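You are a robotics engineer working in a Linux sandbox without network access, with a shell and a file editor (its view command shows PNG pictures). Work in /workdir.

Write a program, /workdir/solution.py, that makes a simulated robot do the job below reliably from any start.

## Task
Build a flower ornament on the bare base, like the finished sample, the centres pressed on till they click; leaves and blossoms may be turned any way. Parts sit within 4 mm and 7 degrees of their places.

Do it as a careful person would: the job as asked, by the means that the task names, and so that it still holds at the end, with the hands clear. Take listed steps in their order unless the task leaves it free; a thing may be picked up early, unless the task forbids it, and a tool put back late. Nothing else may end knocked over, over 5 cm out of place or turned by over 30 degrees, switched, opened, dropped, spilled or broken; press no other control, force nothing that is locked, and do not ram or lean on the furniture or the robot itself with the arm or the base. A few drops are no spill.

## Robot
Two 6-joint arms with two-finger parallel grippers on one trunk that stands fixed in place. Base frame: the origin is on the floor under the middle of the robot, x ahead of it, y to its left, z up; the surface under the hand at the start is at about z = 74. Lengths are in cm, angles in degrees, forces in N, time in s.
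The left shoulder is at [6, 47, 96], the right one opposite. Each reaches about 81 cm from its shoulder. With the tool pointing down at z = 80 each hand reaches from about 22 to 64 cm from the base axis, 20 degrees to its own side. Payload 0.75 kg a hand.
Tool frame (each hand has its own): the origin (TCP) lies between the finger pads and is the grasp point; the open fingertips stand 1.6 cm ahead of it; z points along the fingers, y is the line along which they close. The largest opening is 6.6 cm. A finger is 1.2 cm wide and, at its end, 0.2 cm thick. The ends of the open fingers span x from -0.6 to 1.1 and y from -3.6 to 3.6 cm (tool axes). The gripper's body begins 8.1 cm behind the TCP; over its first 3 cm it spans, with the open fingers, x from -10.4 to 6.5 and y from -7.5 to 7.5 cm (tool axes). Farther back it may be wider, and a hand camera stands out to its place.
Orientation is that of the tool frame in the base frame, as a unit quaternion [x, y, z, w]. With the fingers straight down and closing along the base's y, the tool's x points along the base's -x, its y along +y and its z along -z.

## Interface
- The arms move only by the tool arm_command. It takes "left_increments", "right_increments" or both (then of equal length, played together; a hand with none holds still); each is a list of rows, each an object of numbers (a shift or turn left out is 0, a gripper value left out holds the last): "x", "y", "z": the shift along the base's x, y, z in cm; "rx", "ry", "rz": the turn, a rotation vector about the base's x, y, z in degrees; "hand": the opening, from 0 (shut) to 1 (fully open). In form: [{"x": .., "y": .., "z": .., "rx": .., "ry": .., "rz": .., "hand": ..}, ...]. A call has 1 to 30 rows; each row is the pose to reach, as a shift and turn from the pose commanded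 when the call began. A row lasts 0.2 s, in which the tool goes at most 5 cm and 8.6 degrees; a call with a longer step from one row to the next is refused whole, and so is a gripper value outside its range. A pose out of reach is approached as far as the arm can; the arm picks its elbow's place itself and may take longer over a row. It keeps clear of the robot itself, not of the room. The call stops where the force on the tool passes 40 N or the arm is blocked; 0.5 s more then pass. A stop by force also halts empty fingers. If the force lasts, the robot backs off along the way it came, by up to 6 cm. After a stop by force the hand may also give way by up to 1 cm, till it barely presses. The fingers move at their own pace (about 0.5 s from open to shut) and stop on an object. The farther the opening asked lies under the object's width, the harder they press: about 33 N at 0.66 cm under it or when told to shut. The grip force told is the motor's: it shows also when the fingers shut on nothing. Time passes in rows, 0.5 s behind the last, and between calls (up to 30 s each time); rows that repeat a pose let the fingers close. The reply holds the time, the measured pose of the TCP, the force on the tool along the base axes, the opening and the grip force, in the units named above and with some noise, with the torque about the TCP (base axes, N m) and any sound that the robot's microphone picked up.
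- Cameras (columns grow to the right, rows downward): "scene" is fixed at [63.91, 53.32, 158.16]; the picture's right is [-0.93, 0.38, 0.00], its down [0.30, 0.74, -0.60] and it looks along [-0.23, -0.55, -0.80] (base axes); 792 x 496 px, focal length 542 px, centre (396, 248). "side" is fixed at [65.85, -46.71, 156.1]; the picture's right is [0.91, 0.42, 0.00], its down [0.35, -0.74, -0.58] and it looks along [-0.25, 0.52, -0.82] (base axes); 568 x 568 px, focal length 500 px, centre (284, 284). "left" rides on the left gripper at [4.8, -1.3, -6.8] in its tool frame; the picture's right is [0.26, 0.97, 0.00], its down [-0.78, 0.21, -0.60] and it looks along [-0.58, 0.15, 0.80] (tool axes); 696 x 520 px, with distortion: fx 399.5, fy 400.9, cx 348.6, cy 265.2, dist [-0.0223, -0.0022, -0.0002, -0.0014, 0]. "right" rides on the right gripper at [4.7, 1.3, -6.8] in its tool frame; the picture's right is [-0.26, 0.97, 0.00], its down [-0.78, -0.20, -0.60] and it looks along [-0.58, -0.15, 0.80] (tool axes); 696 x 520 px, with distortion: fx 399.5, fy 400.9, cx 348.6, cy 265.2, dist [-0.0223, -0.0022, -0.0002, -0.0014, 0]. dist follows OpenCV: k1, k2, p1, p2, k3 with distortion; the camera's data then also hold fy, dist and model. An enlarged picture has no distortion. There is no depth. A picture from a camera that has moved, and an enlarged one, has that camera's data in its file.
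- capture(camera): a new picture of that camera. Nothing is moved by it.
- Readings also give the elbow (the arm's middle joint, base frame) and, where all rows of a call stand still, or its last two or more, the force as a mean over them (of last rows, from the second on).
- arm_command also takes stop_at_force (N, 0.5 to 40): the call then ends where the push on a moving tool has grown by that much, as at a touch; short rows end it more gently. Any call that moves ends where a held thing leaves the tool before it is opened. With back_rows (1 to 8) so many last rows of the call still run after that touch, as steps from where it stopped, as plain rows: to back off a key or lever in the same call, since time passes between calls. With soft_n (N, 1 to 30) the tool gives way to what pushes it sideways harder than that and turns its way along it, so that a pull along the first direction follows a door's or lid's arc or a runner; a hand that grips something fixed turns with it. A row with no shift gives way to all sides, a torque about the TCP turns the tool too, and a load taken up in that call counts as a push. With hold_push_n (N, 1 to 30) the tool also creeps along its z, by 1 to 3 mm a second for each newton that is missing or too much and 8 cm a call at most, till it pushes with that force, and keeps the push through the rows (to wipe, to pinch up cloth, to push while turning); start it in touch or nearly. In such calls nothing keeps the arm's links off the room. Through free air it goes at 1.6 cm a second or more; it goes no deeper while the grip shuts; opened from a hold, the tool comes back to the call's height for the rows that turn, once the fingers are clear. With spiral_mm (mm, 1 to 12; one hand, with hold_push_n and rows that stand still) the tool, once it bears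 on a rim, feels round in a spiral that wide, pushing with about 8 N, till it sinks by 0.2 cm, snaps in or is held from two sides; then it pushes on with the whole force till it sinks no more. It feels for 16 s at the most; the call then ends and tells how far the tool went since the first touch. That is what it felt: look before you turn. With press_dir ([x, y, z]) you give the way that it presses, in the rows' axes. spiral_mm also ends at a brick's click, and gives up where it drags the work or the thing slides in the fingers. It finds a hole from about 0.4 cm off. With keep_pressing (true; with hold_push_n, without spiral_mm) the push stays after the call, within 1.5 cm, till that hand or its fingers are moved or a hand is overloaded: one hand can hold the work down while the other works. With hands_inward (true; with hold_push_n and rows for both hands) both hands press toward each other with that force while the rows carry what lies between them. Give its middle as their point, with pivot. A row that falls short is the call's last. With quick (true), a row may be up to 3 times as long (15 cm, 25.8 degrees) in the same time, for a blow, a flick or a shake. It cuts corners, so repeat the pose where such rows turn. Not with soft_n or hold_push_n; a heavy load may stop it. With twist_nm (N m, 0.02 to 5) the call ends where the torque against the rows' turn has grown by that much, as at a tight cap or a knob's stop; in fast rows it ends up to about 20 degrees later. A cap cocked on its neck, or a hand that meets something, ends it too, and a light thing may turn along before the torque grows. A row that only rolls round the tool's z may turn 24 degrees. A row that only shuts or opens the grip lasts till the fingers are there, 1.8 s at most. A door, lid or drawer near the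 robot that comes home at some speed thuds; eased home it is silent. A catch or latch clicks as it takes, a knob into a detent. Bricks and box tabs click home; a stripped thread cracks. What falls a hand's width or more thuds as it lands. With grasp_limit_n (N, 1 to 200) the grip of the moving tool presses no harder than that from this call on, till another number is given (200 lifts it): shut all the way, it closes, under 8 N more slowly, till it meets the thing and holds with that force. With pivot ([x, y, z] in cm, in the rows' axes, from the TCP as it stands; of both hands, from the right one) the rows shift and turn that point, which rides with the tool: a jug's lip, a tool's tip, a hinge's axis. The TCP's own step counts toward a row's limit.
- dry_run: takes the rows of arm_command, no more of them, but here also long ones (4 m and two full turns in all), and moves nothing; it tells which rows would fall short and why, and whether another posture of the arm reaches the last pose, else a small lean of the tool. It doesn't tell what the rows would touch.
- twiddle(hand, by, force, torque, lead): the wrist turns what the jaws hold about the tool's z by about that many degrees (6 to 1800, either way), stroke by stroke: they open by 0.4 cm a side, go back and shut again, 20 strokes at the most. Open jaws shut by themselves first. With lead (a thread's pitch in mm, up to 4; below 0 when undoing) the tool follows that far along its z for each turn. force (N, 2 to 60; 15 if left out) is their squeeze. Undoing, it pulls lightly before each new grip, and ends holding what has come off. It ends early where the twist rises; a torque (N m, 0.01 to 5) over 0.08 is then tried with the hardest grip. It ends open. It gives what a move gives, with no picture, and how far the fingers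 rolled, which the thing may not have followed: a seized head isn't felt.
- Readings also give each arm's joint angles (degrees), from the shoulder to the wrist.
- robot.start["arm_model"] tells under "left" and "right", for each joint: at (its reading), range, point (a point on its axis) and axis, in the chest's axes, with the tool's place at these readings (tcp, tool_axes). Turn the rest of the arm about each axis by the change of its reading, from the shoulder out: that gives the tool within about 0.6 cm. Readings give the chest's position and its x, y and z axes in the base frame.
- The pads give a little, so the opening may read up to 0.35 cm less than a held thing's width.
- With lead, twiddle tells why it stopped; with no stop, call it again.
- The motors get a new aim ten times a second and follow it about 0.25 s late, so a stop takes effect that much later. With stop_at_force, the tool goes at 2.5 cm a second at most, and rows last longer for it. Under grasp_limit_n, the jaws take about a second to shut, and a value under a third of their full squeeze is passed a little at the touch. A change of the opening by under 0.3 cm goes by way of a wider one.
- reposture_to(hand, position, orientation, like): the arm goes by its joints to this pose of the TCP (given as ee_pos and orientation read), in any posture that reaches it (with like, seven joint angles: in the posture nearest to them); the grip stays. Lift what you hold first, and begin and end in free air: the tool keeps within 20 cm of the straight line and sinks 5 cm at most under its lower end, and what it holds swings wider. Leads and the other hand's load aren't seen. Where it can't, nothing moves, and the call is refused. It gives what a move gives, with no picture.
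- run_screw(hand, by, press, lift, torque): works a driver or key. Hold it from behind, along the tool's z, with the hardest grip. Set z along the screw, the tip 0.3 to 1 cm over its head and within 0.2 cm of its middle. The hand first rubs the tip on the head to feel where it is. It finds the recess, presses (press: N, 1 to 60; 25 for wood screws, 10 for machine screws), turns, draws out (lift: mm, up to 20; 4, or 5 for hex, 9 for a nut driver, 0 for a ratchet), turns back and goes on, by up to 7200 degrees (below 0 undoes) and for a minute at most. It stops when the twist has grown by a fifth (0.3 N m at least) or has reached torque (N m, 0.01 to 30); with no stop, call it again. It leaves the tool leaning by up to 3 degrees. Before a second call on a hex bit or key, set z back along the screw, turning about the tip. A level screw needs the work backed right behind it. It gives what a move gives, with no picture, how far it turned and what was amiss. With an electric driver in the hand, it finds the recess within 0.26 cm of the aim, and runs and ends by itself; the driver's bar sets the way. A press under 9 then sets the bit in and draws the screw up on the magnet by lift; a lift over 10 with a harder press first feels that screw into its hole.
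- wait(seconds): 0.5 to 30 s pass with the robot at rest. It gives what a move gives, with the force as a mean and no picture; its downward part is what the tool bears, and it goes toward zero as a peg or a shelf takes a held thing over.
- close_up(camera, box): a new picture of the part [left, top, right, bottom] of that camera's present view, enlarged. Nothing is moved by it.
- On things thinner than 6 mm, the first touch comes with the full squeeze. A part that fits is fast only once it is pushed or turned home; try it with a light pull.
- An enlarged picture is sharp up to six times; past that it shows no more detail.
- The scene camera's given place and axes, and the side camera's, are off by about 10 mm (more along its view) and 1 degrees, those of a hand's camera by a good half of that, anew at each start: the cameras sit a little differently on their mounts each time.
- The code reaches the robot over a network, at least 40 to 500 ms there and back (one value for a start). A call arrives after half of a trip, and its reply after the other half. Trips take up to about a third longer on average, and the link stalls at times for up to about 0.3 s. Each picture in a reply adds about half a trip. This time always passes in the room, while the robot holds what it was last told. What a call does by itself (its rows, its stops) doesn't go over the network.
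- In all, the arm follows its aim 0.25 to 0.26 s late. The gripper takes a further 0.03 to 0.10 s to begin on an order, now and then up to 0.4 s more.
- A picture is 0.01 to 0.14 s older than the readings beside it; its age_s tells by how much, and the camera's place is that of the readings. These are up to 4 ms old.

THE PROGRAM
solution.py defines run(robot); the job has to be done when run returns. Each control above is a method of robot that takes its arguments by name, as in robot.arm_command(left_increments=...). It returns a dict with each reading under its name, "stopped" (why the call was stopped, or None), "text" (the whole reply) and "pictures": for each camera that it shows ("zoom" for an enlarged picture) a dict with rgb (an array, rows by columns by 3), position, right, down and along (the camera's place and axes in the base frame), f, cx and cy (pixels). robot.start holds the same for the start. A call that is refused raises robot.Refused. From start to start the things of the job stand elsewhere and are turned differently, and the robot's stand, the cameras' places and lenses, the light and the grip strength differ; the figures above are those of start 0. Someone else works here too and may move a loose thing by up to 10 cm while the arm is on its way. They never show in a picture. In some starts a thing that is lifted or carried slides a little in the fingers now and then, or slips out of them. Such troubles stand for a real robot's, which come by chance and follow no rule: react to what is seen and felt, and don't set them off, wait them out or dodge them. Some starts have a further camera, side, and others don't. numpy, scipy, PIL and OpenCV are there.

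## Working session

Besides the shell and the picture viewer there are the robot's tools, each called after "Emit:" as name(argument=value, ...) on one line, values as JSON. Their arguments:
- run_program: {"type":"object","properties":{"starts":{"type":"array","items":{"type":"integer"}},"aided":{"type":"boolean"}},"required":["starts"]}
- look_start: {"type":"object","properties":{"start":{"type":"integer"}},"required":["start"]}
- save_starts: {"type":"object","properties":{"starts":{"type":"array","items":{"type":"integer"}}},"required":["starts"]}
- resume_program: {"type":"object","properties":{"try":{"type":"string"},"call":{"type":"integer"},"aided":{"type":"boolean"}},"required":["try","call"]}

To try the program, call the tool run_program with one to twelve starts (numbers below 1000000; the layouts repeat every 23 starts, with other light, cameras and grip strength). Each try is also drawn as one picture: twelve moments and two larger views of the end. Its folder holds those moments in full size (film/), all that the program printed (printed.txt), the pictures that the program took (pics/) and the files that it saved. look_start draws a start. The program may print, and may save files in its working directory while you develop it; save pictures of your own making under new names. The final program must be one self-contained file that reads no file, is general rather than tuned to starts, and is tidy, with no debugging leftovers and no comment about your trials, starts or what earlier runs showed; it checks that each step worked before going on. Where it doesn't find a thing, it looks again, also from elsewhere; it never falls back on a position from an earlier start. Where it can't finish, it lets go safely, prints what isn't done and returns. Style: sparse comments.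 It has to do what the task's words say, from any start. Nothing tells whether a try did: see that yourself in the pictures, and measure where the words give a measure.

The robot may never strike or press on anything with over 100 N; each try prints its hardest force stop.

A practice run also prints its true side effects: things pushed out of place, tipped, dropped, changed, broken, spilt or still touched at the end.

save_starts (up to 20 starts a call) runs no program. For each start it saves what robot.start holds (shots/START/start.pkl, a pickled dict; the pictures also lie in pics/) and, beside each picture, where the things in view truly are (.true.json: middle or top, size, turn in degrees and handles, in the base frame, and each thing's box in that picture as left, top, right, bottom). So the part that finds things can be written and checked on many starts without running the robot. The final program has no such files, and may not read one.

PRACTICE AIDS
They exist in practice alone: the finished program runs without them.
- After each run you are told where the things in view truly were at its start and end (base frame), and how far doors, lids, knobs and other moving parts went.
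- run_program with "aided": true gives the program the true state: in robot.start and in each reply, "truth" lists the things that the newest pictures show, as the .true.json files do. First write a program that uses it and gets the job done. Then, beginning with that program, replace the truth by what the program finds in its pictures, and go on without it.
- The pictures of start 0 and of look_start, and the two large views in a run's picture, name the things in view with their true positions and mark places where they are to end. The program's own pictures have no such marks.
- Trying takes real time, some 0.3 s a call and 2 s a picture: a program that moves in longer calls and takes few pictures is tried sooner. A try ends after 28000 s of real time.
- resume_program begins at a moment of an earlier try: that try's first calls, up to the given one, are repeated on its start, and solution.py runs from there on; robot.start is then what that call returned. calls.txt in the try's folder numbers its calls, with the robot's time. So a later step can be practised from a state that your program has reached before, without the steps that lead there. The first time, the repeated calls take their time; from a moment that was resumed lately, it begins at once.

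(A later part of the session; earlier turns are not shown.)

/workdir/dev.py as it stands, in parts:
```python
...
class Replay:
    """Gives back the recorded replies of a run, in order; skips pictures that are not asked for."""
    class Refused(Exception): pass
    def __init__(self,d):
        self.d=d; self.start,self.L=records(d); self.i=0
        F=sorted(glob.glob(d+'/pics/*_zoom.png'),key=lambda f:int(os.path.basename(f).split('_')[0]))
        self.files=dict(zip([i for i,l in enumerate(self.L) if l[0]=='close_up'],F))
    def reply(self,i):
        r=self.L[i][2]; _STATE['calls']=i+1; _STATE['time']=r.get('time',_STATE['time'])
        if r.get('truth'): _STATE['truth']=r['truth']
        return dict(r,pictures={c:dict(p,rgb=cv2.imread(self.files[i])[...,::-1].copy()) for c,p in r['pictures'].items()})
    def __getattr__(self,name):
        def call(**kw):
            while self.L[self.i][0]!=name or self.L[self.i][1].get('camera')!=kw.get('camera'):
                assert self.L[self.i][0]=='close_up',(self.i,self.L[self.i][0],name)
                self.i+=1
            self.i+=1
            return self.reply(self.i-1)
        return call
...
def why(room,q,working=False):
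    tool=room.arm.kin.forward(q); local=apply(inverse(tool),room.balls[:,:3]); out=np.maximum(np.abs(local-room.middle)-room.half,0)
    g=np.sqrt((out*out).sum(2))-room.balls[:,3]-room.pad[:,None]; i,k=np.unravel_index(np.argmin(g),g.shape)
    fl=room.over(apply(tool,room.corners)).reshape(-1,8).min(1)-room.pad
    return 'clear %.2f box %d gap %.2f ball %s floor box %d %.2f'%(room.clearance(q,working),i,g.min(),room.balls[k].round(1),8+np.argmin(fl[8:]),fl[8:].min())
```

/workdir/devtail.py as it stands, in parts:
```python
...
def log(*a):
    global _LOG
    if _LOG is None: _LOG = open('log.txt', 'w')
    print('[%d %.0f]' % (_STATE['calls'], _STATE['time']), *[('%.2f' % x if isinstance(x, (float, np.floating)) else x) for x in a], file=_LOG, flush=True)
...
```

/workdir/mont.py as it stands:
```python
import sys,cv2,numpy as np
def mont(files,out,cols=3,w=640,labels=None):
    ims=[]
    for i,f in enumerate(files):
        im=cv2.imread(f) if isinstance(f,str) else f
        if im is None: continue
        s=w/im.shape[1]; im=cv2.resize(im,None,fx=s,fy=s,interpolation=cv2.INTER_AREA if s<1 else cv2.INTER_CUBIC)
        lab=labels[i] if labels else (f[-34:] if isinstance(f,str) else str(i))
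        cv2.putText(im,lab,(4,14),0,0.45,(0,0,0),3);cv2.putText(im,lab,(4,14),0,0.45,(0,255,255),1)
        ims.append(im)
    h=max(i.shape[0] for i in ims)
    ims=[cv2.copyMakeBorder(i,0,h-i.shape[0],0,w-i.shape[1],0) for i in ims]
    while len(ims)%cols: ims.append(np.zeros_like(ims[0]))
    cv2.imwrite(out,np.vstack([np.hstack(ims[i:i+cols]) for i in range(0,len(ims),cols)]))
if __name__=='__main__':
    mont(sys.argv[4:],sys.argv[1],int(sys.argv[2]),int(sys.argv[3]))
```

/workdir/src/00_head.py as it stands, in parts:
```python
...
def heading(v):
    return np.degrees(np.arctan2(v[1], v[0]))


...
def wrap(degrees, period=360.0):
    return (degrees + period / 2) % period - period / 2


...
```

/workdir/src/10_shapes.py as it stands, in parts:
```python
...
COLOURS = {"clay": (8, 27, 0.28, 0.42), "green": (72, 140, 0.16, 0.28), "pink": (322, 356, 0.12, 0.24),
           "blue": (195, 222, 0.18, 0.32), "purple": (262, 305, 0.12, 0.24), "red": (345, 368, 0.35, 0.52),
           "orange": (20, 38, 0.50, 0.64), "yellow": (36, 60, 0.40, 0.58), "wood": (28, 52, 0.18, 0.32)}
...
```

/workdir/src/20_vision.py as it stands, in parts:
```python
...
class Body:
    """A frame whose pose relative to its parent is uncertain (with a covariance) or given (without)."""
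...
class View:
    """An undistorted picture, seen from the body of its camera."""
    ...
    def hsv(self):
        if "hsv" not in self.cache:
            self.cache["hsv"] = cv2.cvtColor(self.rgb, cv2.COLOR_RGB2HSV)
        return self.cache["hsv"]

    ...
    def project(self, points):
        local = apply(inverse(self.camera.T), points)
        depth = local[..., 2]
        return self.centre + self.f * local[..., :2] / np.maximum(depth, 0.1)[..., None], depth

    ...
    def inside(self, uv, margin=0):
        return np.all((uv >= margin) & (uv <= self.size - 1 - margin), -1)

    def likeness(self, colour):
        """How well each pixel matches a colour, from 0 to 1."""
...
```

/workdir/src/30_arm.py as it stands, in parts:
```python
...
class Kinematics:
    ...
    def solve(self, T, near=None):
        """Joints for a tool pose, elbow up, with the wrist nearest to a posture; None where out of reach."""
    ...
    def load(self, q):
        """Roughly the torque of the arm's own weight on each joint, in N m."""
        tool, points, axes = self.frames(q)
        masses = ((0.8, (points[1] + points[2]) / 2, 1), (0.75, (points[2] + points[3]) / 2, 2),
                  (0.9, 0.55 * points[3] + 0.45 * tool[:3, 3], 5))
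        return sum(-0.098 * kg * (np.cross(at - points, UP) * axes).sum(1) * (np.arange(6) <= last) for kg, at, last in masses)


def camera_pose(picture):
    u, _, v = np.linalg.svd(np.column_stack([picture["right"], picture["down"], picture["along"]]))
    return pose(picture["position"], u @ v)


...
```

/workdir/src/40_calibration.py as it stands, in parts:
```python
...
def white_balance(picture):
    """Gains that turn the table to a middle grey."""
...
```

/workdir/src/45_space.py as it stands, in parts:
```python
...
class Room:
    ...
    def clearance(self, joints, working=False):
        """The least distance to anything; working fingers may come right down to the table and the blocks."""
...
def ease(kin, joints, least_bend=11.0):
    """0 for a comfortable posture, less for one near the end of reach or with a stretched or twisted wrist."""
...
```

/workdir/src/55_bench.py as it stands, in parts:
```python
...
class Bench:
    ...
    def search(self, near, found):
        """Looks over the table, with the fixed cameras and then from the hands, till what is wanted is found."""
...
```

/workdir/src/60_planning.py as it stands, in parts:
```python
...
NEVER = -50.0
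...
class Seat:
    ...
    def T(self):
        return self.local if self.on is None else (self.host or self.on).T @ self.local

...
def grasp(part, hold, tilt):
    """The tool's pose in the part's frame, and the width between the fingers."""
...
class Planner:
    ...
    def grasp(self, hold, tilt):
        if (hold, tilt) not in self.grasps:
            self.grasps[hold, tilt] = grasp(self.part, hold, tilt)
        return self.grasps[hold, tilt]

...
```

```bash
cd /workdir && cat > t18.py <<'E'
from dev import *
b,seats=pickle.load(open('s023_135.pkl','rb'))
b.arms[0].held=None
c=[p for p in b.parts if p.kind=='centre' and p.T[0,3]>60][0]; print(c.T[:3,3],b.base.T[:3,3],heading(b.base.T[:3,0]))
for a in b.arms:
    room=b.room(a,3.3,[c],alone=True); res=[]
    for az in range(0,360,3):
        for tilt in range(20,60):
            ins,w=grasp(c,(az,0,0),tilt); q=a.kin.solve(c.T@ins)
            if ease(a.kin,q)>NEVER: res.append((room.clearance(q,True),az,tilt,ease(a.kin,q),q))
    for r in sorted(res,key=lambda r:-r[0])[:8]: print(a.hand,r[1:4],np.degrees(r[4][:3]),why(room,r[4],True))
E
python3 t18.py; cat > t19.py <<'E'
import glob,re,collections
st=collections.defaultdict(list)
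for f in sorted(glob.glob('runs/02[0-3]_*/log.txt')):
    L=open(f).read().replace('np.float64','').splitlines(); cur=None
    for l in L:
        m=re.search(r'MOVE the \w+ (leaf|heart|centre|blossom) \[.*?\] (\S+) (\w+) \((-?\d+), .*?\) (-?\d+) to',l)
        if m: cur=(m[1],int(m[4]),int(m[5])); continue
        if 'MOVE' in l: cur=None
        if cur and ('  hold ' in l or 'askew' in l or 'not in the fingers' in l or 'left the tool' in l):
            k,a,t=cur; ok='  hold ' in l
            key=(k, abs((a+90)%180-90) if k in('leaf','heart') else 0)
            st[key].append(('' if ok else '!')+str(t)); cur=None
for k in sorted(st): print(k,len(st[k]),' '.join(sorted(st[k],key=lambda s:int(s.strip('!')))))
E
python3 t19.py
```

```text
[63.16  2.79 73.99] [50.4  0.9 74. ] -86.9766478223099
left (327, 42, np.float64(-0.9688952643161807)) [38.85 69.19 40.07] clear 0.03 box 19 gap 0.26 ball [55.4  7.  77.   0. ] floor box 19 0.03
left (324, 42, np.float64(-0.9344442619831889)) [38.14 69.   40.45] clear 0.03 box 19 gap 0.21 ball [55.3  8.2 77.   0. ] floor box 19 0.03
left (330, 42, np.float64(-1.0382987522197178)) [39.55 69.55 39.32] clear 0.03 box 19 gap 0.38 ball [55.4  7.  77.   0. ] floor box 19 0.03
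left (321, 42, np.float64(-0.9320674835701604)) [37.42 68.99 40.47] clear 0.03 box 19 gap 0.05 ball [55.3  8.2 77.   0. ] floor box 19 0.03
left (318, 42, np.float64(-0.9615696654681853)) [36.72 69.15 40.15] clear 0.03 box 19 gap 0.05 ball [55.3  8.2 77.   0. ] floor box 19 0.03
left (327, 43, np.float64(-0.8028013879349454)) [38.87 68.51 41.97] clear -0.13 box 19 gap 0.15 ball [55.4  7.  77.   0. ] floor box 19 -0.13
left (324, 43, np.float64(-0.7726042862664138)) [38.15 68.33 42.33] clear -0.13 box 19 gap 0.06 ball [55.3  8.2 77.   0. ] floor box 19 -0.13
left (330, 43, np.float64(-0.8636075771585923)) [39.59 68.85 41.25] clear -0.13 box 19 gap 0.28 ball [55.4  7.  77.   0. ] floor box 19 -0.13
('blossom', 0) 92 19 19 19 19 26 26 26 26 26 26 26 26 26 26 26 26 26 26 26 26 26 26 26 26 26 26 26 26 26 26 26 26 26 26 26 26 26 26 !26 26 26 26 26 26 26 26 26 26 26 26 26 26 32 32 32 32 32 32 32 32 !32 32 32 32 32 32 32 32 32 32 32 32 32 32 32 !32 32 37 37 37 37 37 37 37 37 40 42 42 42 42 42 48
('centre', 0) 98 19 19 19 19 19 19 26 26 26 26 26 26 26 26 26 26 26 26 26 26 26 26 26 26 26 26 26 26 26 26 26 26 26 26 26 26 26 26 26 26 26 26 26 26 26 26 26 26 26 26 26 32 32 32 32 32 32 32 32 32 32 32 32 32 32 32 32 32 37 37 37 37 37 37 37 37 37 37 37 40 42 42 42 42 42 !42 42 42 42 48 48 48 48 48 48 !48 48 !51
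('heart', 16) 1 32
('heart', 28) 1 26
('heart', 42) 17 19 26 26 26 26 26 26 26 32 32 37 37 37 37 42 42 42
('heart', 79) 3 32 32 !40
('heart', 90) 37 0 10 10 10 19 19 19 19 19 19 19 19 19 19 19 26 26 26 26 26 26 26 26 26 26 26 26 26 26 26 26 26 26 26 26 37 48
('leaf', 0) 75 10 19 19 19 19 19 19 19 19 19 19 19 19 19 19 19 19 19 19 19 26 26 26 26 26 26 26 26 26 26 26 26 26 26 26 26 26 26 26 26 26 26 26 26 26 26 26 26 26 26 26 26 26 26 26 26 26 32 32 32 32 32 32 32 32 32 32 32 37 37 37 42 42 48 48
('leaf', 14) 13 10 19 26 26 32 32 32 32 32 37 37 42 52
('leaf', 27) 11 10 32 32 !32 32 37 !37 37 42 48 48
('leaf', 40) 3 32 !37 48
('leaf', 50) 1 !37
('leaf', 55) 1 !48
('leaf', 70) 1 !48
('leaf', 77) 1 !26
('leaf', 90) 7 19 19 !26 26 32 37 37
```

```bash
cd /workdir && python3 - <<'E'
from dev import *
R=Replay('runs/022_start22')
for name in R.start['pictures']: print(name,white_balance(R.start['pictures'][name]))
for i,name,pts in ((524,'right',[(300,120),(355,110),(390,145),(360,180),(300,180),(200,60),(500,100)]),(573,'scene',[(370,190),(310,240),(370,320),(450,290),(450,220),(200,400)])):
    p=R.reply(i)['pictures']['zoom']; g=white_balance(R.start['pictures'][name]); v=View(p,Body(np.eye(4)),g); print(R.L[i][1],p['rgb'].shape)
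    for x,y in pts: print(i,x,y,p['rgb'][y,x],v.hsv[y,x],v.likeness('purple')[y,x])
E
cat > t20.py <<'E'
from dev import *
import collections
H=collections.defaultdict(list)
for d in sorted(glob.glob('runs/02[0-3]_*')):
    R=Replay(d); G={n:white_balance(p) for n,p in R.start['pictures'].items()}
    tr=None; n=0
    for i,(name,kw,r) in enumerate(R.L):
        if name!='close_up' or not r.get('truth') or i%3: continue
        T=[t for t in r['truth'] if ('blossom' in t['name'] or 'heart' in t['name']) and 'white' not in t['name']]
        if not T: continue
        p=R.reply(i)['pictures']['zoom']; v=View(p,Body(camera_pose(p)),G[kw['camera']])
        for t in T:
            c=t['name'].split()[0]; uv,depth=v.project(np.array(t['centre']))
            rad=2.8*v.f/max(depth,1)
            if not v.inside(uv,rad*0.7) or depth<3 or rad<18: continue
            x0,y0=np.maximum(uv-rad,0).astype(int); x1,y1=(uv+rad).astype(int)
            h,s,val=v.hsv[y0:y1,x0:x1].reshape(-1,3).T
            mid=(COLOURS[c][0]+COLOURS[c][1])/2
            m=(np.abs(wrap(h-mid))<45)&(s>COLOURS[c][2]+0.05)&(val>0.2)
            if m.mean()>0.2: H[c,d].append((mid+np.median(wrap(h[m]-mid)),np.median(s[m])))
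for c in ('purple','pink','blue','red','orange'):
    print(c,COLOURS[c])
    print('  ',' | '.join('%s %d-%d s%.2f'%(d.split('start')[1],*np.percentile(np.array(v)[:,0],[10,90]),np.percentile(np.array(v)[:,1],10)) for (cc,d),v in H.items() if cc==c and len(v)>3))
E
time python3 t20.py
```

```text
scene [1.06 1.13 1.22]
right [0.55 0.62 0.72]
left [0.61 0.65 0.72]
side [1.02 1.08 1.15]
{'camera': 'right', 'box': [0, 0, 696, 520]} (517, 696, 3)
524 300 120 [217 157 187] [292.72   0.29   0.53] 1.0
524 355 110 [248 180 206] [325.99   0.37   0.7 ] 0.0
524 390 145 [255 212 224] [328.08   0.26   0.72] 0.0
524 360 180 [255 235 239] [330.76   0.12   0.72] 0.0
524 300 180 [255 218 230] [326.43   0.22   0.72] 0.0
524 200 60 [238 213 180] [14.77  0.2   0.64] 0.0
524 500 100 [253 224 186] [18.71  0.26  0.72] 0.0
{'camera': 'scene', 'box': [364, 355, 505, 443]} (496, 792, 3)
573 370 190 [207 138 179] [306.67   0.31   0.88] 0.7915535
573 310 240 [208 138 178] [308.64   0.31   0.89] 0.545002
573 370 320 [207 137 177] [308.07   0.31   0.88] 0.6161194
573 450 290 [207 138 178] [306.9    0.31   0.88] 0.7622833
573 450 220 [206 136 178] [305.65   0.31   0.87] 0.9186363
573 200 400 [195 173 148] [33.06  0.13  0.82] 0.0
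purple (262, 305, 0.12, 0.24)
   0 277-280 s0.36 | 1 269-301 s0.32 | 10 278-280 s0.35 | 2 279-284 s0.35 | 3 283-286 s0.35 | 4 278-309 s0.32 | 5 276-283 s0.36 | 6 281-287 s0.33 | 8 273-279 s0.37 | 9 277-280 s0.36 | 2 280-281 s0.35 | 3 284-285 s0.33 | 5 278-283 s0.37 | 8 278-279 s0.38 | 11 280-289 s0.38 | 12 268-294 s0.31 | 13 277-280 s0.38 | 14 279-283 s0.34 | 15 279-281 s0.34 | 16 284-301 s0.30 | 17 272-282 s0.34 | 18 281-293 s0.31 | 20 277-280 s0.37 | 21 280-298 s0.31 | 22 285-315 s0.34 | 7 291-303 s0.23 | 20 279-280 s0.34
pink (322, 356, 0.12, 0.24)
   0 345-347 s0.40 | 1 341-349 s0.35 | 10 345-347 s0.42 | 2 342-348 s0.34 | 3 341-353 s0.39 | 4 349-364 s0.44 | 5 344-348 s0.42 | 6 345-351 s0.41 | 8 340-346 s0.39 | 9 346-348 s0.44 | 0 358-379 s0.38 | 2 342-357 s0.34 | 3 342-342 s0.38 | 6 345-347 s0.42 | 11 357-378 s0.31 | 12 341-356 s0.40 | 13 344-347 s0.42 | 14 345-359 s0.42 | 15 344-351 s0.40 | 16 337-351 s0.40 | 17 339-348 s0.41 | 18 342-350 s0.30 | 20 345-347 s0.39 | 21 335-348 s0.40 | 22 342-363 s0.27 | 7 350-355 s0.34 | 20 345-346 s0.41
blue (195, 222, 0.18, 0.32)
   0 209-210 s0.45 | 1 198-213 s0.35 | 10 209-209 s0.43 | 2 209-210 s0.39 | 3 210-212 s0.43 | 4 210-211 s0.45 | 5 209-211 s0.44 | 6 208-210 s0.41 | 8 209-211 s0.41 | 9 207-209 s0.41 | 0 209-211 s0.38 | 2 207-210 s0.35 | 3 210-211 s0.45 | 6 209-210 s0.44 | 8 210-215 s0.34 | 11 201-207 s0.27 | 12 210-213 s0.47 | 13 209-210 s0.41 | 14 208-211 s0.43 | 15 209-211 s0.42 | 16 206-212 s0.40 | 17 210-212 s0.43 | 18 207-211 s0.39 | 20 209-210 s0.43 | 21 208-212 s0.36 | 22 211-213 s0.43 | 7 206-210 s0.36 | 20 209-210 s0.45
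red (345, 368, 0.35, 0.52)
   0 356-378 s0.49 | 1 374-379 s0.55 | 10 377-379 s0.50 | 2 357-377 s0.53 | 3 375-378 s0.55 | 4 366-379 s0.55 | 5 356-378 s0.55 | 6 358-379 s0.48 | 8 355-376 s0.51 | 9 358-378 s0.54 | 0 356-357 s0.58 | 2 357-379 s0.53 | 5 356-370 s0.53 | 8 355-378 s0.54 | 11 377-380 s0.58 | 12 354-379 s0.49 | 13 363-378 s0.52 | 14 357-378 s0.53 | 15 356-378 s0.46 | 16 357-378 s0.55 | 17 362-378 s0.53 | 18 378-380 s0.55 | 20 364-378 s0.50 | 21 352-359 s0.48 | 22 373-379 s0.59 | 7 356-380 s0.54 | 20 371-378 s0.50
orange (20, 38, 0.5, 0.64)
   0 23-24 s0.69 | 1 18-23 s0.58 | 10 19-24 s0.57 | 2 21-24 s0.66 | 3 19-24 s0.59 | 4 20-23 s0.59 | 5 19-24 s0.59 | 6 21-24 s0.62 | 8 22-24 s0.68 | 9 19-24 s0.57 | 2 24-24 s0.73 | 3 23-24 s0.72 | 5 24-25 s0.71 | 6 22-24 s0.65 | 8 24-25 s0.70 | 11 17-22 s0.60 | 12 20-25 s0.58 | 13 18-25 s0.57 | 14 20-24 s0.58 | 15 18-23 s0.59 | 16 18-22 s0.58 | 17 19-25 s0.62 | 18 20-22 s0.56 | 20 18-24 s0.57 | 21 19-22 s0.57 | 22 18-20 s0.59 | 7 20-23 s0.57 | 20 19-24 s0.58
real	2m35.053s
user	1m54.753s
sys	0m21.181s
```

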